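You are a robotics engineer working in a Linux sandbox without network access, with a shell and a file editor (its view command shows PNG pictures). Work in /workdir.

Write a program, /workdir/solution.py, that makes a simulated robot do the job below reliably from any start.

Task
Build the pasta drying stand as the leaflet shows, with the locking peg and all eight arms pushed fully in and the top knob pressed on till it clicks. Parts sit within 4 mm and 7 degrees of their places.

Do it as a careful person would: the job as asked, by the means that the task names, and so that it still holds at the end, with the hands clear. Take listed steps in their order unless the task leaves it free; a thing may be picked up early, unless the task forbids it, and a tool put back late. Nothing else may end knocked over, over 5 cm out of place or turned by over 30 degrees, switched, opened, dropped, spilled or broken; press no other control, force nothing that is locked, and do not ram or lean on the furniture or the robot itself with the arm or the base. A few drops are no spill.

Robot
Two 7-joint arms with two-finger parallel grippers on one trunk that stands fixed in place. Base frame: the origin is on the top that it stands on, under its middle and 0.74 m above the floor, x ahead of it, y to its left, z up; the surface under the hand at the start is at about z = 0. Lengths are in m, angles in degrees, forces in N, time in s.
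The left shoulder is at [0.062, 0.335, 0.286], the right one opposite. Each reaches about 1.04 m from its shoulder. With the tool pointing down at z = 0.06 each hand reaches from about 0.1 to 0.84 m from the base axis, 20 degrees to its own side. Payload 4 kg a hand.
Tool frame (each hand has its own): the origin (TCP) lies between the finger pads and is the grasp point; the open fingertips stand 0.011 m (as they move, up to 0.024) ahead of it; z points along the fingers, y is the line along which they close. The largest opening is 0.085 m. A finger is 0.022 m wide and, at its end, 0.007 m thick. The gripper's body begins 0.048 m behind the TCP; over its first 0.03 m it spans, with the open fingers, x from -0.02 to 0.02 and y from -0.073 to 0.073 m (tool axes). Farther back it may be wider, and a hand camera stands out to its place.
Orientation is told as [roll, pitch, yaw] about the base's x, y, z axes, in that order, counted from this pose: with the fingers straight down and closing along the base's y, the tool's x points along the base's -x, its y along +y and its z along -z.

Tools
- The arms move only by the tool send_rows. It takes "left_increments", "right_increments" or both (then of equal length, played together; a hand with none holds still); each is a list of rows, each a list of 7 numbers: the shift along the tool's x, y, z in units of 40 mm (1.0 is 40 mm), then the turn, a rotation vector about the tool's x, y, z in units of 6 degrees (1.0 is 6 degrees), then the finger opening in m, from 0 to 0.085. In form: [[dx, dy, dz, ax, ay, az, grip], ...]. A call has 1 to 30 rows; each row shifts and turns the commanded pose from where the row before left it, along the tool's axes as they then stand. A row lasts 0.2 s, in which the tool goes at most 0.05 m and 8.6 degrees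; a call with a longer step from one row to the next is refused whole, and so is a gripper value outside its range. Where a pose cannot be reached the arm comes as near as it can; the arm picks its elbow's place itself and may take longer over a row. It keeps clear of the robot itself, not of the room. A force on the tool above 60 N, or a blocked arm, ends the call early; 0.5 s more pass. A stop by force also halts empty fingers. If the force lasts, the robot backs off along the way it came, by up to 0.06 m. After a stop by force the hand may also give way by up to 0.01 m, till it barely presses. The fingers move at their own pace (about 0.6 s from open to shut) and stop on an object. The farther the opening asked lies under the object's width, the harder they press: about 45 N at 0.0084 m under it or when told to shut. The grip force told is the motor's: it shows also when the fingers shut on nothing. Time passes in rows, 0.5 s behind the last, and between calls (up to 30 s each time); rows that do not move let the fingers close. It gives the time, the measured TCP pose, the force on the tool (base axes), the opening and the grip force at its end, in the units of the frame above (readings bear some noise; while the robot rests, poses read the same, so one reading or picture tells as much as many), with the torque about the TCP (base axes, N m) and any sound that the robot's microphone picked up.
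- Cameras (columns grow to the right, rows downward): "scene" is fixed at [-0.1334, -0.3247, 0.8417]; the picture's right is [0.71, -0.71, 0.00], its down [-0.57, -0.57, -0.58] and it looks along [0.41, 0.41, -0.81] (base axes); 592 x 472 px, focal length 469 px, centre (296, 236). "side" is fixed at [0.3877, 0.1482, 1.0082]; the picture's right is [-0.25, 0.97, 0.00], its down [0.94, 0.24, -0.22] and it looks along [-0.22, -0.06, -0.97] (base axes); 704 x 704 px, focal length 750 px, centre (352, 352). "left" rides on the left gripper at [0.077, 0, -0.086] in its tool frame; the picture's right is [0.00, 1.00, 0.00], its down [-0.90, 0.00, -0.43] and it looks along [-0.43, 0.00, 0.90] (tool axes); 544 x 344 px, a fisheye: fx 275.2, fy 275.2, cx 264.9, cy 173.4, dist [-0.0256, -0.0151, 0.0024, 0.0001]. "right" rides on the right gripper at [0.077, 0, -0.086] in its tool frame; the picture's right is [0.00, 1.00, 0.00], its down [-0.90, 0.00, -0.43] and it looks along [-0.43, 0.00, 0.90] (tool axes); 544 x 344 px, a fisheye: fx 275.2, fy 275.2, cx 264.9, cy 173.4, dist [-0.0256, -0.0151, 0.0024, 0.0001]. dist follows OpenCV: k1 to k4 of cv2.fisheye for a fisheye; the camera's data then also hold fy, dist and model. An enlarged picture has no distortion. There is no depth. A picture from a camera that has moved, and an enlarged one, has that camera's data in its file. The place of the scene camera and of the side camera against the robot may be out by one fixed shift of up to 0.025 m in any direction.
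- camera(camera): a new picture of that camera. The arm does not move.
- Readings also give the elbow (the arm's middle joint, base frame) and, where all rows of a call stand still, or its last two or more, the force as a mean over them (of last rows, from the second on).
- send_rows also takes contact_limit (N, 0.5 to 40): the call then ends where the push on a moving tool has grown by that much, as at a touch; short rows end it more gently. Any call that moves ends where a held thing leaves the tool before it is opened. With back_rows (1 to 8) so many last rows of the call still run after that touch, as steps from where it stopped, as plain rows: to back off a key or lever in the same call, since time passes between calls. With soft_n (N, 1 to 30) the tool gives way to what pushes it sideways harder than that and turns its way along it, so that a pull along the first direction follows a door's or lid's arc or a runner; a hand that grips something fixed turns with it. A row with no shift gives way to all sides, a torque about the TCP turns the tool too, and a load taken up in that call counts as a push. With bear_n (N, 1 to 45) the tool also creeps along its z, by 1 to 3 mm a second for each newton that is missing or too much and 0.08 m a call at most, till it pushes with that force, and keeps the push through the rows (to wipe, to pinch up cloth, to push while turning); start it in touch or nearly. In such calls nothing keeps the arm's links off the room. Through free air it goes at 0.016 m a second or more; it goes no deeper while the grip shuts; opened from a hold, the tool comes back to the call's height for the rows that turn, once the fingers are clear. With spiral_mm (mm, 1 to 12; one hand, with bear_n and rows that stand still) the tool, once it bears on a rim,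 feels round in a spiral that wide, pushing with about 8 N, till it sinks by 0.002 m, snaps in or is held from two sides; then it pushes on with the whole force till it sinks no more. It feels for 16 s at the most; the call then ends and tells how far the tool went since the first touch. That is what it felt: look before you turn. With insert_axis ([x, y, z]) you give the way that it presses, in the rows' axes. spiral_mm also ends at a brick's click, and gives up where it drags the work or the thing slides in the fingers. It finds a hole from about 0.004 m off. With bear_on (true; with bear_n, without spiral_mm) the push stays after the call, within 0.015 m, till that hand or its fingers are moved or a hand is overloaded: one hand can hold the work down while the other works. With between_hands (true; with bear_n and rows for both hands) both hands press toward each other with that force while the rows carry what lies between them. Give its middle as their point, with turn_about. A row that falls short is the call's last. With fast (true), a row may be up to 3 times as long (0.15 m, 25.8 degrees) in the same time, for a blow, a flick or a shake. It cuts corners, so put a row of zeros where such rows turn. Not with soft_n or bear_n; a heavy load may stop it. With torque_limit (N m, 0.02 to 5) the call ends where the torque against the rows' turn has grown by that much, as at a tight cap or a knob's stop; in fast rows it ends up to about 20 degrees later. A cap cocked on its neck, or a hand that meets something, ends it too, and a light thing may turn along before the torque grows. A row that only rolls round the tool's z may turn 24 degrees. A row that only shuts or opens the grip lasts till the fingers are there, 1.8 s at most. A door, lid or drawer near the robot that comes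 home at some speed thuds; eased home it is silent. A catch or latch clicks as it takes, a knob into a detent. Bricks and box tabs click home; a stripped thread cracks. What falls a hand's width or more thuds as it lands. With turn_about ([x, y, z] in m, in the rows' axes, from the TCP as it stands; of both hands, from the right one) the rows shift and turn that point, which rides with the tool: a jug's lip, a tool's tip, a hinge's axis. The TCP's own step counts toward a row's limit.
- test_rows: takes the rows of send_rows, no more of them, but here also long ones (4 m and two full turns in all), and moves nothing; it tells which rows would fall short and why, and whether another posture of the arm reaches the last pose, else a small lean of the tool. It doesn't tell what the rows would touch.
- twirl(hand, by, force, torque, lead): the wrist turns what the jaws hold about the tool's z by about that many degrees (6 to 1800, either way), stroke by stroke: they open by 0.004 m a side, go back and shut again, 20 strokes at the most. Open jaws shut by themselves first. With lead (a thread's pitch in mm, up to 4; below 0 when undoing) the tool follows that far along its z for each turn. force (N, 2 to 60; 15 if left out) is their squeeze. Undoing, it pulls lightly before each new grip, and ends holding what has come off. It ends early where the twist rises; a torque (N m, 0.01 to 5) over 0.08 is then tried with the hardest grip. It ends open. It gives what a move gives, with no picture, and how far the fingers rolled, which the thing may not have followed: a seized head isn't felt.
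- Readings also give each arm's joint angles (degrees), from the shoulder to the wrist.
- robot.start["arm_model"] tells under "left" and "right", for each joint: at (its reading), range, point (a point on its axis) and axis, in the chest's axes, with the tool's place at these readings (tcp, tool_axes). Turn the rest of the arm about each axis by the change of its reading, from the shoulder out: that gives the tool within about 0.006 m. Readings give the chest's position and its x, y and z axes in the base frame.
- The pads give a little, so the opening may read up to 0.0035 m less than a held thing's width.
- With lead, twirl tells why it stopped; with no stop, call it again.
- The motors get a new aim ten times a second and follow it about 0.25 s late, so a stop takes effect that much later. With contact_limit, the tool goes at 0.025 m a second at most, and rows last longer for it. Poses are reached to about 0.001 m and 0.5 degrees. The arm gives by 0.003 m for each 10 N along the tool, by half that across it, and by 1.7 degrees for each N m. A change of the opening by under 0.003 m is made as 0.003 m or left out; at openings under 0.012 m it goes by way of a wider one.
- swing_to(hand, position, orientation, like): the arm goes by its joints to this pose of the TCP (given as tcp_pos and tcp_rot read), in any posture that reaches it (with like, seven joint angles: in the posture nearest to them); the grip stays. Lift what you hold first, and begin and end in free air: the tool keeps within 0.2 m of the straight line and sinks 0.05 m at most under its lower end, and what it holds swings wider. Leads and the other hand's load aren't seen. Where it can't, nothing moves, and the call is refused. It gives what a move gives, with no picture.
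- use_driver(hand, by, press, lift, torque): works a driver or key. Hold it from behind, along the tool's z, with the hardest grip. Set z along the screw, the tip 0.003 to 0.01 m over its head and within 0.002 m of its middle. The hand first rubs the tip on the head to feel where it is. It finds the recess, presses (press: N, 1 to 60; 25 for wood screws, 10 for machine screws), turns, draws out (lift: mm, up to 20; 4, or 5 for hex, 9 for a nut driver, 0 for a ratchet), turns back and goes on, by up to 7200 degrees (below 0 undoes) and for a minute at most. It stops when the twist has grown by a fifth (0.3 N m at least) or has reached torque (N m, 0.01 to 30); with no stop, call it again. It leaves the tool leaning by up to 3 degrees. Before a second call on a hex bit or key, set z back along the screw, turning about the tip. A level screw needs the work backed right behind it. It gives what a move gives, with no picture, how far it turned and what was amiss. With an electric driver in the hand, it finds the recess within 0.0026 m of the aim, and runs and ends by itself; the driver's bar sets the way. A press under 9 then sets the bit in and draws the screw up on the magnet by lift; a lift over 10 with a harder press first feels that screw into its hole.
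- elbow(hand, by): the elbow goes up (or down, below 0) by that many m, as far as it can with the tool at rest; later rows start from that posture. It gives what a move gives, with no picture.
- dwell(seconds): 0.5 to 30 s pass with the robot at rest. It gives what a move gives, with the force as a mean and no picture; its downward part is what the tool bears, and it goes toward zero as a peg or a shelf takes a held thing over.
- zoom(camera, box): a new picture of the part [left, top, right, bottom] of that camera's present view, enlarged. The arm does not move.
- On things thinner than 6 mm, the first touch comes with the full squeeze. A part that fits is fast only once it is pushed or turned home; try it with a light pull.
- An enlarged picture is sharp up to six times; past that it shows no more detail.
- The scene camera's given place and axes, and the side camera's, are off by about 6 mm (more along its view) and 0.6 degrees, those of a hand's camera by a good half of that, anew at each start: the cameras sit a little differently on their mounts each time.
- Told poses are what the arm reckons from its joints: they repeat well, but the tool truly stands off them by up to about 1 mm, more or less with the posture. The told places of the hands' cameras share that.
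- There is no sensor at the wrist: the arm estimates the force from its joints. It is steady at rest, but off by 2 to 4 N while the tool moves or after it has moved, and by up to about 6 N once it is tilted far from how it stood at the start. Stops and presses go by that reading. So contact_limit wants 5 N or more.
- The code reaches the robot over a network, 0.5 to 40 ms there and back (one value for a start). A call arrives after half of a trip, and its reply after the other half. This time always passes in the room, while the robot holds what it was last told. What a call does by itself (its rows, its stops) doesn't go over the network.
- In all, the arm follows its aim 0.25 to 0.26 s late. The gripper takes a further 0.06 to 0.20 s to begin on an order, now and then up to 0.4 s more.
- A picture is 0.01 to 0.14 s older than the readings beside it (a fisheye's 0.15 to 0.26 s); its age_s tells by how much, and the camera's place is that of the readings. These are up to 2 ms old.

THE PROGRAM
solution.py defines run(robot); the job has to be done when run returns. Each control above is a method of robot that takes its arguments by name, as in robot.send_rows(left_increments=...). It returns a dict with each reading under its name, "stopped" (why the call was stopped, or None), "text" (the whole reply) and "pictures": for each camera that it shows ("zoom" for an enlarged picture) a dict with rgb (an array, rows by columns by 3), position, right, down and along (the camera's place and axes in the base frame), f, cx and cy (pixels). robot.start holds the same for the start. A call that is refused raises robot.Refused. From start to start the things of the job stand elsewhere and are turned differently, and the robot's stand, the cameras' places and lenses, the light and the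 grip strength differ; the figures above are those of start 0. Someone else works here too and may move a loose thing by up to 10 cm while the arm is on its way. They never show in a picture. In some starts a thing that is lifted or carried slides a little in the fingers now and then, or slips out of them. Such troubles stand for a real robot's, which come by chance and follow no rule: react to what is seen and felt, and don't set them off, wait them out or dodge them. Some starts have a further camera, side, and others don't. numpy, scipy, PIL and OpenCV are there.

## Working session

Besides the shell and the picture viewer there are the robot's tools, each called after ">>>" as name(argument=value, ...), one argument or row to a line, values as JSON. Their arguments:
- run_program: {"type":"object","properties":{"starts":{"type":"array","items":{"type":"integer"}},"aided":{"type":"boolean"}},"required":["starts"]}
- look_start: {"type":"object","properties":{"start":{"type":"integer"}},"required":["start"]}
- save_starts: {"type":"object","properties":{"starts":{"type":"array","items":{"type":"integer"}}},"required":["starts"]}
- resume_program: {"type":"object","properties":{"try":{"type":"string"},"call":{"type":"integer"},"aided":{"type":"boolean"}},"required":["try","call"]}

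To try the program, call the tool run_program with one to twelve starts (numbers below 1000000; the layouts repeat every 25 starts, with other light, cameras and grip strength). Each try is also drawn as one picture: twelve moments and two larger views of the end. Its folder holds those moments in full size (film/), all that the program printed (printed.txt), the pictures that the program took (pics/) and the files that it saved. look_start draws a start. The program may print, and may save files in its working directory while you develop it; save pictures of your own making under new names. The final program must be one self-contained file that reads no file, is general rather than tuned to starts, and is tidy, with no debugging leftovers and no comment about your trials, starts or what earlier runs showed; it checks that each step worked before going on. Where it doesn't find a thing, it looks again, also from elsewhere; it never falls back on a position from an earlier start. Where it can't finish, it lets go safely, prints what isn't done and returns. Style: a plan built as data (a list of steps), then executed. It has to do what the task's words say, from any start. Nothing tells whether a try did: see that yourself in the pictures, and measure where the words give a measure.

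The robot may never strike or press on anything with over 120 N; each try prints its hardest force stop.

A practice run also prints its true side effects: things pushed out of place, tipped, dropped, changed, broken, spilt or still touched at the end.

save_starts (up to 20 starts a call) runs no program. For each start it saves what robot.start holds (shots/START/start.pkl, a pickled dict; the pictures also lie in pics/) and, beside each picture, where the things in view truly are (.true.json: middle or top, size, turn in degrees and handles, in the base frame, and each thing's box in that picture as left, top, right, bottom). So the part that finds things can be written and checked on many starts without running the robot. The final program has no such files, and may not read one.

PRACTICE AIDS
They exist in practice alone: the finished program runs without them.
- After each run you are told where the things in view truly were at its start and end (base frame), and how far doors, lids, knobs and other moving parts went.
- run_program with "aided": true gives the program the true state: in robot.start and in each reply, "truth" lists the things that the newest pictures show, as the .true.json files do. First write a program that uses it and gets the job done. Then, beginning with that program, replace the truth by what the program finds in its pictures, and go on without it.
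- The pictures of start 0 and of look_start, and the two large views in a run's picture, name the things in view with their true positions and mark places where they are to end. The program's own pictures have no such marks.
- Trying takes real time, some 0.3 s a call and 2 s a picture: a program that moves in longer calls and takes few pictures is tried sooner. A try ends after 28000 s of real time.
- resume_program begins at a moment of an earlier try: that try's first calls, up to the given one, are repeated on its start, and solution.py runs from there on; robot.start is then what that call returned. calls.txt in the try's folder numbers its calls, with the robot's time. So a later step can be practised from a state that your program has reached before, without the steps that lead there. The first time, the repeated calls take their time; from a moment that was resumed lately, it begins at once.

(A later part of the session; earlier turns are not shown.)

```bash
cd /workdir && cat src/d_chain.py src/e_view.py src/f_arm.py
```

```text
# ---------------------------------------------------------------- arm kinematics

class Chain:
    """One arm's joints. Postures are in degrees; solved ones have the elbow on top."""

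    def __init__(self, model, chest):
        self.at = np.array(model["at"])
        self.range = np.array(model["range"])
        self.points = carry(chest, model["point"])
        self.axes = unit(np.array(model["axis"]) @ chest[:3, :3].T)
        self.tool = chest @ frame(model["tcp"], np.array(model["tool_axes"]).T)

    def forward(self, posture):
        """The tool's pose, and a point and the axis of each joint."""
        rotation, offset = np.eye(3), np.zeros(3)
        points, axes = np.empty((7, 3)), np.empty((7, 3))
        for k, angle in enumerate(np.radians(posture - self.at)):
            points[k], axes[k] = rotation @ self.points[k] + offset, rotation @ self.axes[k]
            rotation = rotation @ cv2.Rodrigues(self.axes[k] * angle)[0]
            offset = points[k] - rotation @ self.points[k]
        return frame(offset, rotation) @ self.tool, points, axes

    def solve(self, pose):
        """The posture for a tool pose, or None where the arm cannot stretch so far."""
        wrist = carry(pose, (0, 0, -0.31)) - self.points[1]
        if not 0.15 < np.linalg.norm(wrist) < 0.725:
            return None
        azimuth = np.degrees(np.arctan2(wrist[1], wrist[0]))
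        posture = np.array([azimuth * self.axes[0, 2], 30, 0, 90, 0, 60, 0.0])
        tool, _, axes = self.forward(posture)
        posture[6] = np.degrees(np.arctan2(np.cross(tool[:3, 1], pose[:3, 1]) @ axes[6], tool[:3, 1] @ pose[:3, 1]))
        free = [0, 1, 3, 4, 5, 6]
        for _ in range(25):
            tool, points, axes = self.forward(posture)
            error = np.r_[pose[:3, 3] - tool[:3, 3], 0.3 * cv2.Rodrigues(pose[:3, :3] @ tool[:3, :3].T)[0].ravel()]
            if np.abs(error).max() < 1e-4:
                return wrap(posture)
            jacobian = np.c_[np.cross(axes, tool[:3, 3] - points), 0.3 * axes][free]
            step = np.degrees(np.linalg.solve(jacobian @ jacobian.T + 1e-5 * np.eye(6), jacobian @ error))
            posture[free] += step * min(1, 30 / np.abs(step).max())
        return None

    def margin(self, posture):
        """Degrees left to the nearest joint limit, or to a straight elbow or wrist."""
        if posture is None:
            return -90.0
        room = np.minimum(posture - self.range[:, 0], self.range[:, 1] - posture)
        return min(room[:6].min(), posture[3] - 20, posture[5] - 10)


# ---------------------------------------------------------------- pictures

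TONES = np.array([(1, 0, 1 / 3), (-1, -1, 1 / 3), (0, 1, 1 / 3)], np.float32)

# A colour, the middle of its tones (see View.tones) in one kind of light, and their deviations.
SWATCHES = (
    (GREEN, -0.21, -0.39, 4.3, 0.05, 0.08, 0.45), (GREEN, -0.20, -0.31, 4.8, 0.05, 0.08, 0.25),
    (GREEN, -0.11, -0.20, 5.2, 0.06, 0.07, 0.18),
    (WHITE, 0.04, -0.22, 4.7, 0.07, 0.11, 0.42), (WHITE, 0.03, -0.08, 5.4, 0.05, 0.08, 0.20),
    (BEECH, 0.33, -0.75, 3.9, 0.11, 0.12, 0.35), (BEECH, 0.29, -0.57, 4.6, 0.08, 0.10, 0.31),
    (BEECH, 0.16, -0.38, 5.2, 0.07, 0.09, 0.20),
    (WALNUT, 0.55, -0.30, 3.1, 0.20, 0.16, 0.25), (WALNUT, 0.62, -0.52, 4.0, 0.11, 0.14, 0.46),
    (WALNUT, 0.35, -0.27, 4.8, 0.12, 0.11, 0.32),
    (RED, 1.07, -0.38, 4.3, 0.19, 0.12, 0.47), (RED, 1.46, -0.56, 4.0, 0.15, 0.11, 0.30),
    (BLUE, -0.60, 0.30, 3.9, 0.14, 0.12, 0.44), (BLUE, -0.26, 0.16, 4.6, 0.08, 0.14, 0.51))


class View:
    """A picture with its camera's pose, and the boxes of the robot that stand in the way."""

    def __init__(self, picture, pose, cover):
        self.rgb, self.pose, self.cover = picture["rgb"], pose, cover
        self.focal = np.array([picture["f"], picture.get("fy") or picture["f"]])
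        self.centre = np.array([picture["cx"], picture["cy"]])
        self.size = np.array(self.rgb.shape[1::-1])
        self.fisheye = picture["dist"] if picture.get("model") == "fisheye" else None

    @property
    def eye(self):
        return self.pose[:3, 3]

    def project(self, points, pose=None):
        pose = self.pose if pose is None else pose
        local = (points - pose[:3, 3]) @ pose[:3, :3]
        if self.fisheye is None:
            return local[..., :2] / np.maximum(local[..., 2:], 1e-4) * self.focal + self.centre
        aside = np.hypot(local[..., :1], local[..., 1:2]) + 1e-9
        angle = np.arctan2(aside, local[..., 2:])
        bent = angle * np.polyval([*self.fisheye[::-1], 1], np.minimum(angle, 1.4) ** 2)
        return local[..., :2] * bent / aside * self.focal + self.centre

    def within(self, pixels, border=2):
        return ((pixels > border) & (pixels < self.size - border)).all(-1)

    def sees(self, points, cover=Boxes()):
        return self.within(self.project(points), 5) & ~(self.cover + cover).crossed(points, self.eye).any(0)

    def smooth(self):
        return cv2.GaussianBlur(self.rgb.astype(np.float32), (0, 0), 0.8) + 12

    def tones(self):
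        """Per pixel, on a log scale: red over green, blue over green, and brightness."""
        return np.log(self.smooth) @ TONES

    def colours(self):
        """Per pixel, how likely each colour is, and a last layer that is zero where the robot is in the way."""
        odds = np.zeros((*self.tones.shape[:2], BLUE + 1), np.float32)
        for colour, *blob in SWATCHES:
            distance = (((self.tones - blob[:3]) / blob[3:]) ** 2).sum(2)
            odds[..., colour] += (1 + distance / 8) ** -5.5 / np.prod(blob[3:])
        free = np.ones(odds.shape[:2], np.float32)
        for corners in self.cover.corners():
            points = ((corners[:, None] + corners) / 2).reshape(-1, 3)
            points = points[unit(points - self.eye) @ self.pose[:3, 2] > 0.25]
            if len(points) > 2:
                cv2.fillConvexPoly(free, cv2.convexHull(self.project(points).astype(np.int32)), 0)
        return np.dstack([odds / (odds.sum(2, keepdims=True) + 0.01), np.ones_like(free)]) * free[..., None]

    def tones_at(self, points):
        columns, rows = np.clip(self.project(points), 0, self.size - 1).astype(int).T
        return self.tones[rows, columns]

    def edges_across(self, pixels, normals, reach):
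        """The strongest edges along each normal: how far off they lie (pixels) and how sure they are."""
        steps = np.arange(-reach - 2, reach + 3)
        profiles = 0
        for aside in (-3, -1, 1, 3):
            spots = pixels[:, None] + normals[:, None] * steps[:, None] + aside * normals[:, None, ::-1] * (1, -1)
            profiles += cv2.remap(self.smooth, (spots - 0.5).astype(np.float32), None, cv2.INTER_LINEAR,
                                  borderMode=cv2.BORDER_REPLICATE) / 4
        slopes, contrasts = (np.linalg.norm((values[:, 2:] - values[:, :-2]) @ TONES * (1, 1, 0.6), axis=2) / 2
                             for values in (profiles, np.log(profiles)))
        before, here, after, contrast = slopes[:, :-2], slopes[:, 1:-1], slopes[:, 2:], contrasts[:, 1:-1]
        places = steps[2:-2] + (after - before) / (2 * np.maximum(2 * here - before - after, 1e-9))
        sureness = np.where((here >= before) & (here > after), contrast ** 2 / (contrast ** 2 + 0.035 ** 2), 0)
        best = np.argsort(-sureness, axis=1)[:, :4 + reach // 10]
        return np.take_along_axis(np.clip(places, -999, 999), best, 1), np.take_along_axis(sureness, best, 1)

    def shows_rim(self, mouth, pose):
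        """Whether there is an edge all round where the mouth of a hole would be, give or take a millimetre."""
        points = carry(pose, mouth.points)
        pixels = self.project(points)
        normals = unit(self.project(carry(pose, mouth.points + 1e-4 * mouth.along)) - pixels)[:, ::-1] * (1, -1)
        scale = self.focal[0] * MM / np.linalg.norm(points[0] - self.eye)
        places, sureness = self.edges_across(pixels, normals, int(2 * scale) + 2)
        shifts = scale * np.array(list(itertools.product(np.linspace(-1.2, 1.2, 9), repeat=2)))
        misses = (places - (shifts @ normals.T)[..., None]) / (0.3 * scale)
        return (sureness * np.exp(-0.5 * misses ** 2)).max(2).mean(1).max() > 0.42


# ---------------------------------------------------------------- finding a shape by its colours

class Survey:
    """Several views laid over each other on level planes above the table."""

    CELL, BORDER = 0.0025, 0.26

    def __init__(self, views, low, high):
        self.views, self.low, self.layers = views, np.array(low), {}
        xs, ys = (np.arange(a - self.BORDER, b + self.BORDER, self.CELL) for a, b in zip(low, high))
        self.grid = np.dstack(np.meshgrid(xs, ys, indexing="ij"))
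        self.size = np.array(self.grid.shape[:2]) - 2 * round(self.BORDER / self.CELL)

    def layer(self, height):
        key = round(height / 0.003)
        if key not in self.layers:
            points = np.dstack([self.grid, np.full(self.grid.shape[:2], key * 0.003)])
            total = 0
            for view in self.views:
                spots = (view.project(points) - 0.5).astype(np.float32)
                total += np.array([cv2.remap(plane, spots, None, cv2.INTER_LINEAR) for plane in cv2.split(view.colours)])
            self.layers[key] = total[:-1] / (total[-1] + 0.4)
        return self.layers[key]

    def scores(self, shape, rest):
        """For each cell: the best colour contrast across the shape's flanks, and the yaw that gives it."""
        inside, outside, colours = shape.flanks(rest)
        best, yaws = np.zeros(self.size, np.float32), np.zeros(self.size)
        reach = np.linalg.norm(inside[:, :2], axis=1).max()
        for yaw in np.arange(0, 360, np.clip(np.degrees(0.004 / reach), 2.5, 15)):
            total = np.zeros(self.size, np.float32)
            for points, add in ((inside, np.add), (outside, np.subtract)):
                cells = np.round((carry(turn("z", yaw), points)[:, :2] + self.BORDER) / self.CELL).astype(int)
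                for (i, j), height, colour in zip(cells, points[:, 2], colours):
                    add(total, self.layer(height)[colour, i:i + self.size[0], j:j + self.size[1]], out=total)
            yaws[total > best] = yaw
            best = np.maximum(best, total)
        return best / len(inside), yaws

    def likeness(self, shape, pose, cover):
        """From 0 to 1: how well each of the shape's colours fills its outline in the views, and ends there."""
        inside, outside, colours = shape.flanks(pose)
        boxes, fills, spills = shape.boxes.at(pose), [], []
        for view in self.views:
            clear = view.sees(outside, cover) & ~boxes.crossed(2 * outside - view.eye, view.eye).any(0)
            others = np.array([shape.solids[k][0].colour for k in shape.owners])[:, None] != colours
            shown = view.sees(inside, cover) & ~(boxes.crossed(inside, view.eye) & others).any(0)
            for points, use, values in ((inside, shown, fills), (outside, clear, spills)):
                columns, rows = view.project(points[use]).astype(int).T
                values += zip(colours[use], view.colours[rows, columns, colours[use]])
        if not fills or not spills:
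            return 0.0
        seen, shares = np.array(fills).T
        fill = [shares[seen == colour].sum() / ((seen == colour).sum() + 0.3 * (colours == colour).sum())
                for colour in set(colours)]
        return np.prod(fill) ** (1 / len(fill)) * (1 - np.array(spills)[:, 1].mean()) ** 2

    def candidates(self, shape, rests, taken):
        """The likeliest poses, with their likeness, that do not overlap the boxes taken by other things."""
        found = []
        for rest in rests:
            scores, yaws = self.scores(shape, rest)
            peaks = np.argwhere((scores > 0.05) & (scores == cv2.dilate(scores, np.ones((7, 7)))))
            poses = (standing(*self.low + self.CELL * peak, yaws[tuple(peak)]) @ rest
                     for peak in peaks[np.argsort(-scores[tuple(peaks.T)])])
            free = (pose for pose in poses if shape.boxes.at(pose).gap(taken) > -0.005)
            found += [(self.likeness(shape, pose, taken), pose) for pose in itertools.islice(free, 25)]
        return sorted(found, key=lambda entry: -entry[0])


# ---------------------------------------------------------------- measuring a pose by edges

def adjoint(pose):
    """Turns a twist in the pose's frame into the same motion in the outer frame."""
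    rotation = pose[:3, :3]
    return np.block([[rotation, np.cross(pose[:3, 3], rotation.T).T], [np.zeros((3, 3)), rotation]])


def spread(millimetres, degrees, pose=np.eye(4), about=None):
    """A covariance of the pose's twist, from deviations along and round the axes of the frame `about`."""
    factor = np.diag(np.r_[np.ones(3) * millimetres * MM, np.radians(np.ones(3) * degrees)])
    if about is not None:
        factor = adjoint(inverse(pose) @ about) @ factor
    return factor @ factor.T


@dataclass
class Match:
    """A twist from the guessed pose, its covariance, the share of edges that agree, and how many were in view."""

    twist: np.ndarray
    covariance: np.ndarray
    support: float
    count: int


def match(view, shape, pose, prior, cover=Boxes()):
    """Fits the shape's edges to the picture, from many starts drawn round the guessed pose."""
    stiffness = np.linalg.inv(prior)
    twists = np.random.default_rng(0).normal(size=(60, 6)) @ np.linalg.cholesky(prior).T
    twist = twists[0] = np.zeros(6)
    for first in (True, False, False):
        now = pose @ from_twist(twist)
        points, along = shape.edges(carry(inverse(now), view.eye))
        seen = view.sees(carry(now, points), cover)
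        if seen.sum() < 8:
            return Match(np.zeros(6), prior, 0.0, 0)
        points, along = points[seen], along[seen]
        pixels = view.project(carry(now, points))
        rates = np.stack([view.project(carry(now, points + step)) - pixels for step in np.eye(3) * 1e-5], 1) / 1e-5
        normals = unit(np.einsum("ni,nij->nj", along, rates))[:, ::-1] * (1, -1)
        pulls = np.einsum("nij,nj->ni", rates, normals)
        jacobian = np.c_[pulls, np.cross(points, pulls)]
        fine = np.hypot(0.8, 0.15 * MM * np.linalg.norm(pulls, axis=1))
        coarse = np.sqrt(np.einsum("ni,ij,nj->n", jacobian, prior, jacobian)) if first else 3 * fine
        places, sureness = view.edges_across(pixels, normals, int(min(3 * coarse.max() + 4, 150)))
        places += (jacobian @ twist)[:, None]
        for share in np.geomspace(0.4, 0.02, 16):
            width = np.maximum(fine, share * coarse)
            misses = places - (twists @ jacobian.T)[..., None]
            weights = sureness * np.exp(-0.5 * (misses / width[:, None]) ** 2)
            agreement = weights.sum(2)
            targets = (weights * places).sum(2) / (agreement + 1e-9)
            trust = agreement / (agreement + 0.1) / width ** 2 * 0.25
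            information = (jacobian.T * trust[:, None]) @ jacobian + stiffness
            twists = np.linalg.solve(information, ((trust * targets) @ jacobian)[..., None])[..., 0]
        merit = 0.25 * np.log(agreement + 0.1).sum(1) - 0.5 * np.einsum("si,ij,sj->s", twists, stiffness, twists)
        best = merit.argmax()
        twist, twists = twists[best], twists[best][None]
    return Match(twist, np.linalg.inv(information[best]), np.minimum(agreement[best], 1).mean(), len(points))


def jitter(view, pose):
    """What the arm's own small errors add to a measured pose."""
    return spread(0.3, 0.06, pose, view.pose)


def measure(views, shape, pose, prior, cover=Boxes()):
    """The pose after all the views, its covariance, and the share of edges that agreed."""
    supports, counts = [], []
    for view in views:
        wider = prior + jitter(view, pose)
        found = match(view, shape, pose, wider, cover)
        gain = prior @ np.linalg.inv(wider)
        pose, prior = pose @ from_twist(gain @ found.twist), prior - gain @ (wider - found.covariance) @ gain.T
        supports.append(found.support)
        counts.append(found.count)
    return pose, prior, np.dot(supports, counts) / (sum(counts) + 5)


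def hand_eye(shots, shape, pose, mount):
    """A camera's mount and the pose of a shape on the table, from views of it with the tool's pose at each.

    Also gives the number of views that agree with the result.
    """
    for millimetres, degrees in ((6, 1.2), (4, 0.8), (1.5, 0.3)):
        prior, sightings = spread(millimetres, degrees), []
        for view, tool in shots:
            view.pose = tool @ mount
            found = match(view, shape, pose, prior)
            if found.support > 0.4:
                doubt = np.linalg.inv(np.linalg.inv(found.covariance) - 0.999 * np.linalg.inv(prior))
                sightings.append((np.c_[np.eye(6), -adjoint(inverse(pose) @ view.pose)],
                                  doubt @ np.linalg.solve(found.covariance, found.twist),
                                  np.linalg.inv(doubt + jitter(view, pose))))
        stiffness = np.linalg.inv(block_diag(spread((10, 10, 0.1), (0.03, 0.03, 3)), spread(5, 0.6)))
        change, weights = np.zeros(12), np.ones(len(sightings))
        for _ in range(10 * bool(sightings)):
            terms = [(weight * effect.T @ trust @ effect, weight * effect.T @ trust @ twist)
                     for weight, (effect, twist, trust) in zip(weights, sightings)]
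            change = np.linalg.solve(sum(term[0] for term in terms) + stiffness, sum(term[1] for term in terms))
            weights = np.array([1 / (1 + (twist - effect @ change) @ trust @ (twist - effect @ change) / 12)
                                for effect, twist, trust in sightings])
        pose, mount = levelled(pose @ from_twist(change[:6])), mount @ from_twist(change[6:])
    return mount, pose, (weights > 0.3).sum()


# ---------------------------------------------------------------- one arm

WIDE, HIGH = 0.085, 0.36
PARKED = {"left": pointing_down((0.25, 0.52, HIGH), -90), "right": pointing_down((0.28, -0.45, HIGH), 90)}


def straight(start, goal, step=0.03, degrees=7.0):
    """Evenly spaced poses from after the start up to the goal."""
    twist = to_twist(inverse(start) @ goal)
    distance, angle = apart(start, goal)
    count = max(1, int(np.ceil(max(distance / step, angle / degrees))))
    return [start @ from_twist(twist * k / count) for k in range(1, count + 1)]


def rows_along(start, poses, opening):
    twists = [to_twist(inverse(a) @ b) for a, b in zip([start] + poses, poses)]
    return [[*(twist[:3] / 0.04).tolist(), *(np.degrees(twist[3:]) / 6).tolist(), opening] for twist in twists]


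class Arm:
    """Moves one hand and takes pictures with its camera."""

    def __init__(self, robot, name, readings):
        self.robot, self.name, self.readings = robot, name, readings
        chest = frame(robot.start["chest position"], np.array(robot.start["chest axes"]).T)
        self.chain = Chain(robot.start["arm_model"][name], chest)
        self.opening = WIDE
        picture = robot.start["pictures"][name]
        axes = Rotation.from_matrix(np.c_[picture["right"], picture["down"], picture["along"]]).as_matrix()
        self.mount = inverse(self.pose) @ frame(picture["position"], axes)
        self.lens = View(picture, self.mount, Boxes())
        x, y, _ = self.chain.points[0] / MM
        self.column = Boxes.spanning((x - 48, x + 48, y - 50, y + 50, 0, 335))

    def read(self, what):
        return self.readings[f"{self.name}_{what}"]

    @property
    def pose(self):
        angles = Rotation.from_euler("xyz", self.read("tcp_rot"), degrees=True)
        return frame(self.read("tcp_pos"), angles.as_matrix()) @ DOWN

    @property
    def posture(self):
        return np.array(self.read("joint angles"), float)

    def links(self, posture):
        """The upper arm and the forearm."""
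        _, points, _ = self.chain.forward(posture)
        return Boxes.beam(points[1], points[3], 0.05) + Boxes.beam(points[3], points[5], 0.045)

    @property
    def twisted(self):
        """Whether the elbow has wandered far from its place on top."""
        return abs(self.posture[2]) > 40

    @property
    def parked(self):
        return apart(self.pose, PARKED[self.name])[0] < 0.02

    def outline(self, pose=None):
        """The whole arm, as it stands or at a pose."""
        posture = self.posture if pose is None else self.chain.solve(pose)
        return (jaws(WIDE) + WRIST).at(self.pose if pose is None else pose) + self.links(posture) + self.column

    def reaches(self, pose):
        return self.chain.margin(self.chain.solve(pose)) >= 3

    def room(self, pose, hand, obstacles):
        """The clearance at a pose, with more asked for the arm than for the hand; -1 if it is out of reach."""
        posture = self.chain.solve(pose)
        if self.chain.margin(posture) < 3:
            return -1.0
        hand, wrist, links = hand.at(pose), WRIST.at(pose), self.links(posture)
        return min(hand.gap(obstacles), (wrist + links).gap(obstacles) - 0.006,
                   (hand + wrist).gap(self.column + links[:1]) - 0.012)

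    def strain(self, pose):
        """What speaks against a pose for the joints' sake."""
        posture = self.chain.solve(pose)
        return max(0, 22 - self.chain.margin(posture)) / 8 + max(0, abs(posture[6]) - 160) / 25

    def follow(self, poses, **options):
        """Goes through the poses; tells why the robot stopped, if it did."""
        rows = rows_along(self.pose, poses, self.opening)
        for first in range(0, len(rows), 30):
            reply = self.robot.send_rows(**{f"{self.name}_increments": rows[first:first + 30]}, **options)
            self.readings.update(reply)
            if reply["stopped"]:
                return reply["stopped"]
        return None

    def swing(self, goal):
        """Goes to a pose high above the table by the joints, and so gets the elbow back on top."""
        if not self.reaches(goal):
            return
        angles = Rotation.from_matrix((goal @ DOWN)[:3, :3]).as_euler("xyz", degrees=True)
        with contextlib.suppress(self.robot.Refused):
            self.readings.update(self.robot.swing_to(
                hand=self.name, position=goal[:3, 3].tolist(), orientation=angles.tolist(),
                like=np.clip(self.chain.solve(goal), -170, 170).tolist()))

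    def sweep(self, start, goal, step):
        """Poses along which the joints turn evenly, so that the wrist never winds up."""
        first, last = self.chain.solve(start), self.chain.solve(goal)
        if first is None or last is None:
            return None
        first[6] = self.posture[6] + wrap(first[6] - self.posture[6])
        change = np.abs(last - first)
        count = int(max(change.max() / 7, (change[0] + change[6]) / 7, apart(start, goal)[0] / step)) + 1
        between = [self.chain.forward(first + (last - first) * k / count)[0] for k in range(1, count)]
        stops = [start, *between, goal]
        return [pose for a, b in zip(stops, stops[1:]) for pose in straight(a, b, 1.3 * step, 8)]
```

```bash
cd /workdir && cat src/g_cell.py src/h_scout.py
```

```text
# ---------------------------------------------------------------- the table as known, and moving over it

FIXTURES = Boxes.spanning(
    (-400, 1200, -1200, 1200, -100, 0),       # the table
    (-150, 50, -50, 50, 0, 110),              # the foot of the camera mast
    (-150, 20, -30, 30, 0, 900),              # the mast
    (-400, 1200, -1200, -570, 0, 300))        # the right end of the table, where other work stands
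BEHIND_LEAFLET = Boxes.spanning((90, 700, -1200, 1200, 0, 170), (160, 700, -1200, 1200, 0, 330))
UNEXPLORED = Boxes.spanning((-100, 800, -600, 600, 0, 180), (470, 800, -600, 600, 0, 280))
SIDE_STEPS = [frame(turn("z", yaw)[:3, 0] * distance) for distance in (0.05, 0.11) for yaw in range(0, 360, 45)]
BEFORE = 0.06


@dataclass(eq=False)
class Thing:
    """A thing on the table, with the step that it is `meant` for or was fitted in.

    It is `lost` if it has left its pose; `rested` is the pose from which it was last taken up.
    """

    kind: Kind
    pose: np.ndarray
    lost: bool = False
    meant: Step = None
    step: Step = None
    rested: np.ndarray = None

    @property
    def boxes(self):
        return self.kind.shape.boxes.at(self.pose)

    @property
    def middle(self):
        return carry(self.pose, self.kind.shape.middle)


@dataclass(eq=False)
class Grasp:
    """An arm's way to hold a thing: `hold` is the thing's pose in the tool's frame."""

    arm: Arm
    thing: Thing
    grip: Grip
    hold: np.ndarray

    @property
    def load(self):
        return self.thing.kind.shape.boxes.at(self.hold)

    def shows(self, point):
        """Whether the hand leaves its camera a view of a point in the thing's frame."""
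        return not jaws(self.grip.width * MM).crossed(carry(self.hold, [point]), self.arm.mount[:3, 3]).any()


def together(things):
    """The things as one shape, in the frame of the first."""
    return Shape(members=[(thing.kind.shape, inverse(things[0].pose) @ thing.pose) for thing in things])


def raised(pose, height):
    return shift(z=max(0.0, height - pose[2, 3])) @ pose


def backed(pose, distance=BEFORE):
    return pose @ shift(z=-distance)


def tilt(pose):
    """Degrees by which a tool leans from pointing straight down."""
    return np.degrees(np.arccos(np.clip(-pose[2, 2], -1, 1)))


class Cell:
    """Keeps track of the things and moves the arms clear of them."""

    def __init__(self, robot):
        self.robot, self.readings = robot, dict(robot.start)
        self.arms = [Arm(robot, name, self.readings) for name in HANDS]
        self.things, self.held, self.fixtures, self.unexplored = [], None, FIXTURES, UNEXPLORED
        self.parking = {arm: arm.outline(PARKED[arm.name]) for arm in self.arms}

    def other(self, arm):
        return self.arms[arm is self.arms[0]]

    def boxes(self, *without):
        """The boxes of the things whose places are known."""
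        without += (self.held.thing,) if self.held else ()
        return sum((thing.boxes for thing in self.things if not thing.lost and thing not in without), Boxes())

    def surroundings(self, arm):
        return self.fixtures + self.parking[self.other(arm)]

    def obstacles(self, arm):
        return self.surroundings(arm) + self.unexplored + self.boxes()

    def holds(self, arm):
        return self.held is not None and self.held.arm is arm

    def hand(self, arm):
        """The fingers as they stand, with what they hold."""
        return jaws(round(max(arm.opening, arm.read("opening")), 3)) + (self.held.load if self.holds(arm) else Boxes())

    def route(self, arm, goal):
        """The lowest way to the goal that keeps well clear, or else the clearest."""
        start, hand, obstacles = arm.pose, self.hand(arm), self.obstacles(arm)
        step = 0.02 if self.held else 0.035
        first, last = (arm.room(pose, hand, obstacles) for pose in (start, goal))

        def clearest(paths):
            best, most = None, -0.012
            for path in paths:
                spare = 0.0
                for pose in path:
                    wanted = min(0.02, first + 0.15 * apart(start, pose)[0], last + 0.15 * apart(pose, goal)[0])
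                    room = arm.room(pose, hand, obstacles)
                    spare = min(spare, room - wanted if room > min(first, last, 0.003) - 0.001 else -1)
                    if spare <= most:
                        break
                best, most = (path, spare) if spare > most else (best, most)
                if most > -0.003:
                    break
            return best

        def climbs(pose, height):
            for corner in [pose, backed(pose, 0.08)] + [side_step @ pose for side_step in SIDE_STEPS]:
                yield straight(pose, corner, step) + straight(corner, raised(corner, height), step)

        def crossings():
            for height in (0, *np.arange(min(start[2, 3], goal[2, 3]) + 0.04, 0.56, 0.04)):
                ascent, descent = clearest(climbs(start, height)), clearest(climbs(goal, height))
                if ascent and descent and (across := arm.sweep(ascent[-1], descent[-1], step)):
                    yield ascent + across + descent[-2::-1] + [goal]

        path = clearest(crossings())
        if path is None:
            raise Trouble(f"the {arm.name} arm has no clear way")
        return [pose for before, pose in zip([start] + path, path) if not np.allclose(before, pose)]

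    def move(self, arm, poses, **options):
        """Follows the poses; tells whether a touch, as asked for in the options, ended the move."""
        stopped = arm.follow(poses, **options)
        if self.holds(arm):
            self.held.thing.pose = arm.pose @ self.held.hold
            if arm.read("opening") < 0.6 * self.held.grip.width * MM or "left the tool" in (stopped or ""):
                thing, self.held = self.held.thing, None
                thing.lost, thing.step = True, None
                raise Slip(f"the {thing.kind.name} slipped out of the fingers")
        if stopped and not options:
            raise Trouble(f"the {arm.name} arm was stopped: {stopped}")
        return bool(stopped)

    def travel(self, arm, goal):
        """Takes an arm to a pose in free air, with the other arm out of the way."""
        other = self.other(arm)
        if not other.parked:
            self.go(other, PARKED[other.name])
        self.go(arm, goal)

    def go(self, arm, goal):
        if arm.twisted and not self.holds(arm) and apart(arm.pose, goal)[0] > 0.15:
            with contextlib.suppress(Trouble):
                self.move(arm, self.route(arm, raised(arm.pose, HIGH)))
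                arm.swing(raised(goal, HIGH))
        self.move(arm, self.route(arm, goal) + [goal])
        distance, angle = apart(arm.pose, goal)
        if distance > 0.006 or angle > 3:
            raise Trouble(f"the {arm.name} arm fell short by {distance / MM:.0f} mm")

    def steer(self, arm, start, goal, stages=3):
        """Goes straight to the goal in stages, each of which makes up for the error left by the one before."""
        for pose in straight(start, goal, apart(start, goal)[0] / stages + 1e-6):
            self.move(arm, straight(arm.pose, pose, 0.008) + [pose])
        distance, angle = apart(arm.pose, goal)
        if distance > 0.002 or angle > 1.5:
            raise Trouble(f"the {arm.name} arm fell short by {distance / MM:.0f} mm")

    def open(self, arm, opening):
        if opening != arm.opening:
            arm.opening = opening
            self.move(arm, [arm.pose] * 4)

    def climb(self, arm):
        """Takes a hand up from where it is, if it can."""
        if arm.pose[2, 3] < HIGH - 0.02:
            with contextlib.suppress(Trouble):
                self.travel(arm, raised(arm.pose, HIGH))

    def prepare(self, arm, opening):
        """Sets the empty fingers to an opening, higher up if there is no room for that here."""
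        if arm.room(arm.pose, jaws(opening), self.obstacles(arm)) < 0.005:
            self.climb(arm)
        self.open(arm, opening)

    # ------------------------------------------------------------ looking

    def view(self, arm, picture):
        cover = jaws(round(arm.read("opening"), 3)).at(arm.pose) + arm.links(arm.posture) + arm.column
        return View(picture, arm.pose @ arm.mount, cover + self.other(arm).outline())

    def wide(self, arm):
        view = self.view(arm, self.robot.camera(camera=arm.name)["pictures"][arm.name])
        view.cover += self.hand(arm).at(arm.pose)
        return view

    def zoom(self, arm, point, radius):
        """A list with an enlarged view of a ball round the point, or empty if that is out of the picture."""
        lens, camera = arm.lens, arm.pose @ arm.mount
        pixel = lens.project(point, camera)
        half = np.clip(lens.focal[0] * np.arctan(radius / np.linalg.norm(point - camera[:3, 3])), 45, 171)
        if not lens.within(pixel, -0.6 * half):
            return []
        pixel = np.clip(pixel, half, lens.size - half)
        box = [int(value) for value in (*(pixel - half), *(pixel + half))]
        return [self.view(arm, self.robot.zoom(camera=arm.name, box=box)["pictures"]["zoom"])]

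    def vantages(self, arm, thing, focus, attitudes):
        """Poses in the given attitudes from which the arm sees the thing round the focus, the best first."""
        hand, obstacles, others, rated = self.hand(arm), self.obstacles(arm), self.boxes(thing), []
        for attitude, x, y, z in itertools.product(attitudes, (0, 0.04), (0, -0.03, 0.03), (0.08, 0.11, 0.15, 0.2, 0.26)):
            pose = frame(focus, attitude[:3, :3]) @ shift(-x, -y, -z)
            if arm.room(pose, hand, obstacles) < 0.015:
                continue
            camera = pose @ arm.mount
            points = carry(thing.pose, thing.kind.shape.edges(carry(inverse(thing.pose), camera[:3, 3]))[0])
            seen = arm.lens.within(arm.lens.project(points, camera), 15) \
                & ~(others + hand.at(pose) + arm.column).crossed(points, camera[:3, 3]).any(0)
            worth = np.exp(-np.linalg.norm(points[seen] - focus, axis=1) / 0.04).sum()
            rated.append((worth / (z + 0.15 + abs(y)), pose))
        return [pose for worth, pose in sorted(rated, key=lambda entry: -entry[0]) if worth > 0]


# ---------------------------------------------------------------- finding and measuring the things

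STATIONS = [
    ("right", (0.30, -0.36), 90), ("right", (0.44, -0.20), 180), ("right", (0.32, -0.06), -90),
    ("left", (0.28, 0.40), -90), ("left", (0.44, 0.30), 180), ("left", (0.30, 0.16), 90)]
MORE_STATIONS = [
    ("left", (0.24, 0.10), 30), ("left", (0.50, 0.20), 120), ("left", (0.42, 0.46), -45),
    ("right", (0.50, -0.30), -60), ("right", (0.22, -0.10), 0), ("right", (0.30, 0.10), -120)]
SEARCHED = (-0.04, -0.58), (0.68, 0.56)
LIKELY, AGREED = 0.15, 0.4


def all_round(*pitches):
    return [pointing_down((0, 0, 0), yaw, pitch) for yaw in range(0, 360, 60) for pitch in pitches]


def distinct(poses, shape):
    """The poses without those that put the shape nearly where an earlier one does."""
    kept = []
    for pose in poses:
        if all(np.linalg.norm(carry(pose, shape.middle) - carry(other, shape.middle)) > 0.012
               or apart(pose, other)[1] > 20 for other in kept):
            kept.append(pose)
    return kept


def loosely(thing, millimetres, degrees, height=0.8, slope=0.4):
    """A covariance for a thing that may have shifted and turned, mainly on the level that it rests on."""
    return spread((millimetres, millimetres, height), (slope, slope, degrees), thing.pose, frame(thing.middle))


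class Scout(Cell):
    """Finds the things with the hand cameras and keeps their poses true."""

    def __init__(self, robot):
        super().__init__(robot)
        self.stand, self.shots, self.sought = {}, [], GROUPS
        self.tours = itertools.cycle((STATIONS, MORE_STATIONS))

    def tour(self, stations):
        """Wide views from high stations, each with its arm and the tool's pose."""
        shots = []
        for arm in self.arms:
            self.climb(arm)
        for name, place, yaw in stations:
            arm = self.arms[HANDS.index(name)]
            if not self.holds(arm):
                self.prepare(arm, WIDE)
            try:
                self.travel(arm, pointing_down((*place, HIGH), yaw, 5))
            except Trouble as trouble:
                print(f"looking from elsewhere: {trouble}")
            shots.append((self.wide(arm), arm, arm.pose))
        return shots

    @staticmethod
    def survey(shots):
        for view, arm, tool in shots:
            view.pose = tool @ arm.mount
        return Survey([view for view, _, _ in shots], *SEARCHED)

    def rise(self):
        """Takes both hands up from wherever they start."""
        for arm in self.arms:
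            self.move(arm, straight(arm.pose, raised(arm.pose, HIGH)))
        for arm in self.arms:
            arm.swing(PARKED[arm.name])

    def find_base(self):
        self.shots += self.tour(next(self.tours))
        if not self.find([(BASE, np.eye(4))], self.survey(self.shots)):
            raise Trouble("the marble base is not found")
        self.stand["base"] = self.things[0]

    def find_parts(self):
        survey = self.survey(self.shots)
        self.sought = [group for group in self.sought if not self.find(group, survey)]
        if self.sought:
            self.shots = self.shots[-len(STATIONS):] + self.tour(next(self.tours))
            raise Trouble("not found: " + ", ".join(group[-1][0].name for group in self.sought))
        self.unexplored = Boxes()

    def find(self, group, survey):
        """Adds a group's things where the survey, and then a closer look, show them."""
        shape = Shape(members=[(kind.shape, pose) for kind, pose in group])
        candidates = [pose for likeness, pose in survey.candidates(shape, [np.eye(4)], self.boxes()) if likeness > LIKELY]
        if group[0][0] is LEAFLET:
            return self.find_leaflet(candidates, survey.views)
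        for pose in distinct(candidates, shape)[:4]:
            whole = Thing(group[0][0] if len(group) == 1 else Kind(group[0][0].name, shape), pose)
            if self.confirm(whole, loosely(whole, 6, 6) if self.stand else spread(6, (1, 1, 4))):
                self.things += [Thing(kind, levelled(whole.pose) @ inner) for kind, inner in group]
                return True
        return False

    def find_leaflet(self, candidates, views):
        """Adds the leaflet, and with it the furniture that stands behind it at the table's far edge."""
        ahead = [pose for pose in candidates if pose[0, 3] > 0.35 and abs(heading(pose)) < 45]
        fits = [measure(views, LEAFLET.shape, pose, spread((8, 20, 0.1), (0.1, 0.1, 3))) for pose in ahead[:12]]
        if fits:
            leaflet = Thing(LEAFLET, max(fits, key=lambda fit: fit[2])[0])
            self.things.append(leaflet)
            self.fixtures += BEHIND_LEAFLET.at(shift(leaflet.pose[0, 3]))
        return bool(fits)

    def calibrate(self, name):
        """Learns how the camera sits on the hand, from the base seen in many attitudes."""
        arm = self.arms[HANDS.index(name)]
        base, hand, obstacles = self.stand["base"], self.hand(arm), self.obstacles(arm)
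        poses = []
        for k, yaw in enumerate(range(0, 360, 45)):
            choices = [raised(pointing_down(base.middle, yaw, pitch) @ shift(z=-0.2), HIGH * (k % 2))
                       for pitch in ((0, 15, -15), (-15, 0, 15), (25, 10, -10))[k % 3]]
            poses += [pose for pose in choices if arm.room(pose, hand, obstacles) > 0.012][:1]
        poses.sort(key=lambda pose: arm.chain.solve(pose)[6])
        shots = []
        for pose in poses[::1 if arm.posture[6] < 0 else -1]:
            with contextlib.suppress(Trouble):
                self.travel(arm, pose)
                shots += [(view, arm.pose) for view in self.zoom(arm, base.middle, 0.115)]
        mount, pose, agreeing = hand_eye(shots, BASE.shape, base.pose, arm.mount)
        if agreeing < 4:
            raise Trouble(f"the {arm.name} camera could not be calibrated")
        arm.mount, base.pose = mount, pose

    def cover(self, *things):
        """All that may hide the things, the hand's load included."""
        carried = self.held.thing.boxes if self.held and self.held.thing not in things else Boxes()
        return self.boxes(*things) + carried

    def refine(self, thing, views, *priors, or_at=()):
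        """Corrects a thing's pose if the views show it near there; tells whether they do.

        A later prior, or another pose to start from, has to explain the views better than the first.
        """
        guesses = itertools.product((thing.pose, *or_at), priors)
        fits = [measure(views, thing.kind.shape, pose, prior, self.cover(thing)) for pose, prior in guesses]
        pose, _, support = fits[np.argmax([fit[2] - 0.02 * rank for rank, fit in enumerate(fits)])]
        if support > AGREED:
            thing.pose = pose
        return support > AGREED

    def close_up(self, arm, thing):
        return self.zoom(arm, thing.middle, thing.kind.shape.radius + 0.012)

    def approach(self, thing, focus, *attitudes, arm=None):
        """Takes the given or the nearer arm to where it sees the thing well, and gives that arm.

        The lists of attitudes are tried in turn.
        """
        arms = [arm] if arm else sorted(self.arms, key=lambda arm: np.linalg.norm(arm.chain.points[1] - focus))
        for choices, arm in itertools.product(attitudes, arms):
            for pose in self.vantages(arm, thing, focus, choices)[:3]:
                with contextlib.suppress(Trouble):
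                    self.travel(arm, pose)
                    return arm
        raise Trouble(f"no camera can get a view of the {thing.kind.name}")

    def confirm(self, thing, prior, sides=1):
        """Looks closely, from so many sides at least, at where a thing is supposed to be."""
        post, guess, views = thing.kind is TALL_POST, thing.pose, []
        focus = carry(guess, (0, 0, 0.06)) if post else thing.middle
        attitudes = [all_round(-20), all_round(0)] if post else [all_round(0, 25)]
        for looks in range(1, 4):
            try:
                arm = self.approach(thing, focus, *attitudes)
            except Trouble:
                return False
            views += self.close_up(arm, thing)
            thing.pose = guess
            if not self.refine(thing, views, prior):
                return False
            thing.pose = thing.kind.at_rest(thing.pose)
            if looks >= sides and (not post or self.find_cross_hole(arm, thing)):
                return True
            attitudes.insert(0, [turn("z", yaw) @ arm.pose for yaw in (110, 160, -110)])
        return False

    def find_cross_hole(self, arm, post):
        """Tells the post's drilled faces from its plain ones, which look alike from afar."""
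        hole, votes = CROSS_HOLES[0], set()
        for view, quarter in itertools.product(self.zoom(arm, carry(post.pose, (0, 0, 0.029)), 0.04), range(4)):
            face = post.pose @ turn("z", 90 * quarter) @ hole.pose
            if unit(view.eye - face[:3, 3]) @ face[:3, 2] > 0.2 \
                    and view.sees(carry(face, 1.5 * hole.points), self.cover(post)).all():
                votes.add(view.shows_rim(hole, face) == (quarter % 2 == 0))
        if votes == {False}:
            post.pose = post.pose @ turn("z", 90)
        return len(votes) == 1

    def whereabouts(self, thing, survey):
        """The poses at which the survey shows a lost thing, the likeliest first."""
        shape, others = thing.kind.shape, self.boxes(thing)
        found = survey.candidates(shape, thing.kind.rests, others)
        if thing.rested is not None:
            found += [(0.9 * likeness, pose) for likeness, pose in survey.candidates(shape, thing.kind.propped(), others)
                      if shape.boxes.at(pose).gap(others) < 0.006]
            found.append((survey.likeness(shape, thing.rested, others), thing.rested))
        return distinct([pose for likeness, pose in sorted(found, key=lambda entry: -entry[0]) if likeness > LIKELY], shape)

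    def relocate(self, thing):
        """Searches for a thing that is not where it was, first near there and then all over the table."""
        arm = min(self.arms, key=lambda arm: np.linalg.norm(arm.chain.points[1] - thing.middle))
        place, last, shots = np.clip(thing.middle[:2], (0.24, -0.4), (0.5, 0.45)), thing.pose, []
        twins = sum((other.boxes for other in self.things if other.kind is thing.kind and not other.lost), Boxes())
        top = max(thing.kind.shape.boxes.at(rest).corners()[..., 2].max() for rest in thing.kind.rests)
        self.unexplored = Boxes.spanning((-100, 800, -600, 600, 0, top / MM + 24))
        try:
            for stations in ([(arm.name, place, yaw) for yaw in (-120, 0, 120)], STATIONS, MORE_STATIONS):
                shots += self.tour(stations)
                for thing.pose in self.whereabouts(thing, self.survey(shots))[:4]:
                    if self.confirm(thing, loosely(thing, 6, 8, 4, 5), sides=2) and thing.boxes.gap(twins) > -0.006:
                        thing.lost = False
                        return
        finally:
            self.unexplored = Boxes()
        thing.pose = last
        raise Trouble(f"the {thing.kind.name} cannot be found")
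```

```bash
cd /workdir && cat src/i_plan.py
```

```text
# ---------------------------------------------------------------- choosing how to take a part

LIFT, HOVER, LET_GO, STROKE = 0.035, 0.014, 0.0025, 0.07
BLOCKED, REGRASP = 100.0, 3.0


def nearest_alike(kind, pose, like):
    """Of the poses in which a part looks the same as at `pose`, the one turned most nearly as `like` is."""
    pose = max((pose @ turned for turned in kind.alike), key=lambda pose: np.sum(pose[:3, :3] * like[:3, :3]))
    return pose @ turn("z", heading(inverse(pose) @ like)) if kind.round else pose


@functools.lru_cache(maxsize=None)
def ways_to_hold(kind, spares):
    """Each grip and hold in which the part is clear of the open hand, with what speaks against it."""
    ranked = [(0.2 * rank, grip) for rank, grip in enumerate(kind.grips)] + [(2, grip) for grip in kind.spares * spares]
    return [(rank + cost, grip, hold) for rank, grip in ranked for hold, cost in grip.holds()
            if kind.shape.boxes.at(hold).gap(jaws(grip.opening) + WRIST) > 0.002]


def openness(spot, boxes):
    """How far it is from the vertical through a spot on the table to the nearest of the boxes."""
    return Boxes.spanning((-1, 1, -1, 1, 0, 300)).at(shift(*spot[:2])).gap(boxes, 0.2)


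@dataclass(eq=False)
class Place:
    """A part's pose, the boxes that stand round it, and the shift by which the part leaves it."""

    kind: Kind
    pose: np.ndarray
    around: Boxes
    way_out: np.ndarray = field(default_factory=lambda: shift(z=LIFT))


@dataclass(order=True)
class Choice:
    """A grasp with the tool's pose at a place, and all that speaks against it."""

    cost: float
    grasp: Grasp = field(default=None, compare=False)
    tool: np.ndarray = field(default=None, compare=False)


class Planner(Scout):
    """Weighs the arms, parts and grips against each other."""

    def __init__(self, robot):
        super().__init__(robot)
        self.tried = []

    def seat(self, step):
        """Where the step's part is to be: on its host as that stands, or as it will stand."""
        host = self.stand[step.host].pose if step.host in self.stand else self.seat(STEPS[step.host])
        return host @ step.seat

    def by_then(self, step, *without):
        """The boxes that will stand on the table when the step's turn has come."""
        earlier = itertools.takewhile(lambda other: other is not step, STEPS.values())
        earlier = [other for other in earlier if other.name not in self.stand]
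        gone = [thing for thing in self.things if not thing.step and any(thing.kind is other.kind for other in earlier)]
        return sum((other.kind.shape.boxes.at(self.seat(other)) for other in earlier), self.boxes(*gone, *without))

    def place_of(self, step, *without):
        seat = self.seat(step)
        return Place(step.kind, seat, self.by_then(step, *without), frame(seat[:3, 2] * (step.depth * MM + HOVER)))

    def working_at(self, place, grasp, bound=BLOCKED):
        """The best tool pose for a grasp on a part at a place, with its cost, if that lies under the bound."""
        arm, grip, best = grasp.arm, grasp.grip, Choice(BLOCKED)
        obstacles = place.around + self.surroundings(arm)
        for tool in sorted((place.pose @ turned @ inverse(grasp.hold) for turned in place.kind.alike), key=tilt):
            cost, room, aside = (tilt(tool) / 40) ** 2, 0.01, place.way_out @ tool
            if cost >= min(bound, best.cost) or tilt(tool) > 100:
                break
            for pose, opening in ((tool, grip.opening), (tool, grip.width * MM), (aside, grip.width * MM),
                                  (backed(tool), grip.opening), (backed(tool, BEFORE / 2), grip.opening)):
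                room = min(room, arm.room(pose, jaws(opening), obstacles))
                if room < 0.0015:
                    break
            else:
                cost += (arm.strain(tool) + arm.strain(aside)) / 2 + (1 - room / 0.01) ** 2
                cost += 0 if arm.reaches(raised(backed(tool), 0.3)) else 2
                best = min(best, Choice(cost, grasp, tool))
        return best

    def ways_at(self, place, spares=False):
        """Every grasp that works at a place, the best first; those already tried in vain rank lower."""
        ways = []
        for arm, (against, grip, hold) in itertools.product(self.arms, ways_to_hold(place.kind, spares)):
            way = self.working_at(place, Grasp(arm, None, grip, hold))
            way.cost += against + 0.15 * arm.parked
            way.cost += sum(0.7 if grasp.hold is hold else 0.3 for grasp in self.tried if grasp.arm is arm)
            ways += [way] if way.grasp else []
        return sorted(ways)

    def joined(self, ways, place, bound=BLOCKED):
        """Of the ways that work at one place, the best that also works at another, with both tool poses."""
        best = Choice(bound), None
        for way in ways:
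            there = self.working_at(place, way.grasp, best[0].cost - way.cost)
            if there.grasp:
                there.cost += way.cost + np.linalg.norm(there.tool[:3, 3] - way.tool[:3, 3])
                best = (there, way.tool) if there < best[0] else best
        return best

    def with_furniture(self, boxes):
        """The boxes and all that stands fixed on the table."""
        return sum((arm.column for arm in self.arms), self.fixtures[1:] + boxes)

    def spots(self, thing, others):
        """Poses of the thing, at rest in all ways on the most open spots of the table."""
        others, shape, spots = self.with_furniture(others), thing.kind.shape, []
        ys = self.stand["base"].pose[1, 3] + np.arange(-0.48, 0.2, 0.03)
        grid = itertools.product(np.arange(0.2, 0.52, 0.03), ys)
        for spot in sorted(grid, key=lambda spot: -openness(spot, others)):
            if len(spots) < 6 and all(np.hypot(*np.subtract(spot, other)) > 0.08 for other in spots):
                spots.append(spot)
        poses = [standing(*spot, yaw) @ rest for spot in spots for rest in thing.kind.rests
                 for yaw in range(0, 90 if rest[2, 2] > 0.9 else 360, 45)]
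        return [pose for pose in poses if shape.boxes.at(pose).gap(others) > 0.015]

    def plan(self, step):
        """A part for the step, how to take it, if at all, and a pose to set it down at first if that serves better."""
        loose = [thing for thing in self.things if thing.kind is step.kind and not thing.step]
        things = [thing for thing in loose if thing.meant is step] or [thing for thing in loose if not thing.meant]
        things.sort(key=lambda thing: np.linalg.norm(thing.middle - self.seat(step)[:3, 3]))
        if not things:
            raise Trouble(f"no {step.kind.name} is left")
        onward = [way for way in self.ways_at(self.place_of(step, things[0]))
                  if not step.level or way.grasp.shows((0, 0, -HOVER))]
        if not onward:
            raise Trouble(f"no hand can get at the place of the {step.name}")
        best, taken, stopover = Choice(BLOCKED), things[0], None
        for thing in things:
            direct, _ = self.joined(onward, Place(step.kind, thing.pose, self.by_then(step, thing)), best.cost)
            best, taken = (direct, thing) if direct.grasp else (best, taken)
        for thing in things[:2] if best.cost > REGRASP + 2 else []:
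            now, then = self.boxes(thing), self.by_then(step, thing)
            takes = self.ways_at(Place(step.kind, thing.pose, now), spares=True)
            for pose in self.spots(thing, now + then) if takes else []:
                second, _ = self.joined(onward, Place(step.kind, pose, then), best.cost - REGRASP - takes[0].cost)
                first, tool = self.joined(takes, Place(step.kind, shift(z=LET_GO) @ pose, now),
                                          (best.cost - REGRASP - second.cost) * bool(second.grasp))
                if first.grasp:
                    best, taken, stopover = Choice(first.cost + second.cost + REGRASP, first.grasp, tool), thing, pose
        taken.meant = step
        return taken, best, stopover

    def strokes(self, thing):
        """The free level shifts of a thing, those that end in the most open place first."""
        others = self.with_furniture(self.boxes(thing))
        yaw = heading(thing.pose if abs(thing.pose[2, 2]) > 0.7 else thing.pose @ turn("y", 90))
        strokes = [turn("z", yaw + more)[:3, 0] * STROKE for more in range(0, 360, 30)]
        least = min(0, thing.boxes.at(up(3)).gap(others)) - 0.002
        strokes = [stroke for stroke in strokes if thing.boxes.at(frame(stroke / 3) @ up(3)).gap(others) > least
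                   and thing.boxes.at(frame(stroke) @ up(3)).gap(others) > least]
        return sorted(strokes, key=lambda stroke: -openness(thing.middle + stroke, others))

    def ways_to_rake(self, thing):
        """Arms with poses that put the shut fingertips behind the thing, and the strokes that then push it out."""
        fingers, boxes, around = jaws(0.0), thing.boxes, self.boxes(thing)
        for aside, stroke, pitch, yaw, roll in itertools.product(
                (0, -0.1, 0.1), self.strokes(thing), (0, 20, 40, 60), range(0, 360, 30), (0, 90, 180, 270)):
            tool = pointing_down(thing.middle + aside * np.cross(stroke, (0, 0, 1)), yaw, pitch)
            tool = backed(tool @ turn("z", roll), fingertip(0))
            tool = shift(z=max(0, boxes.lowest()) + 0.003 - fingers.at(tool).lowest()) @ tool
            behind = (frame(-stroke * share) @ tool for share in np.arange(0.2, 2, 0.1))
            tool = next((pose for pose in behind if fingers.at(pose).gap(boxes) > 0.004), tool)
            if fingers.at(backed(tool, BEFORE / 2)).gap(boxes) < 0.002:
                continue
            poses = [frame(stroke * share) @ pose for share in (0, 1, 0.5) for pose in (tool, backed(tool))]
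            for arm in self.arms:
                if all(arm.room(pose, fingers, around + self.surroundings(arm)) > 0.001 for pose in poses):
                    yield arm, tool, stroke
```

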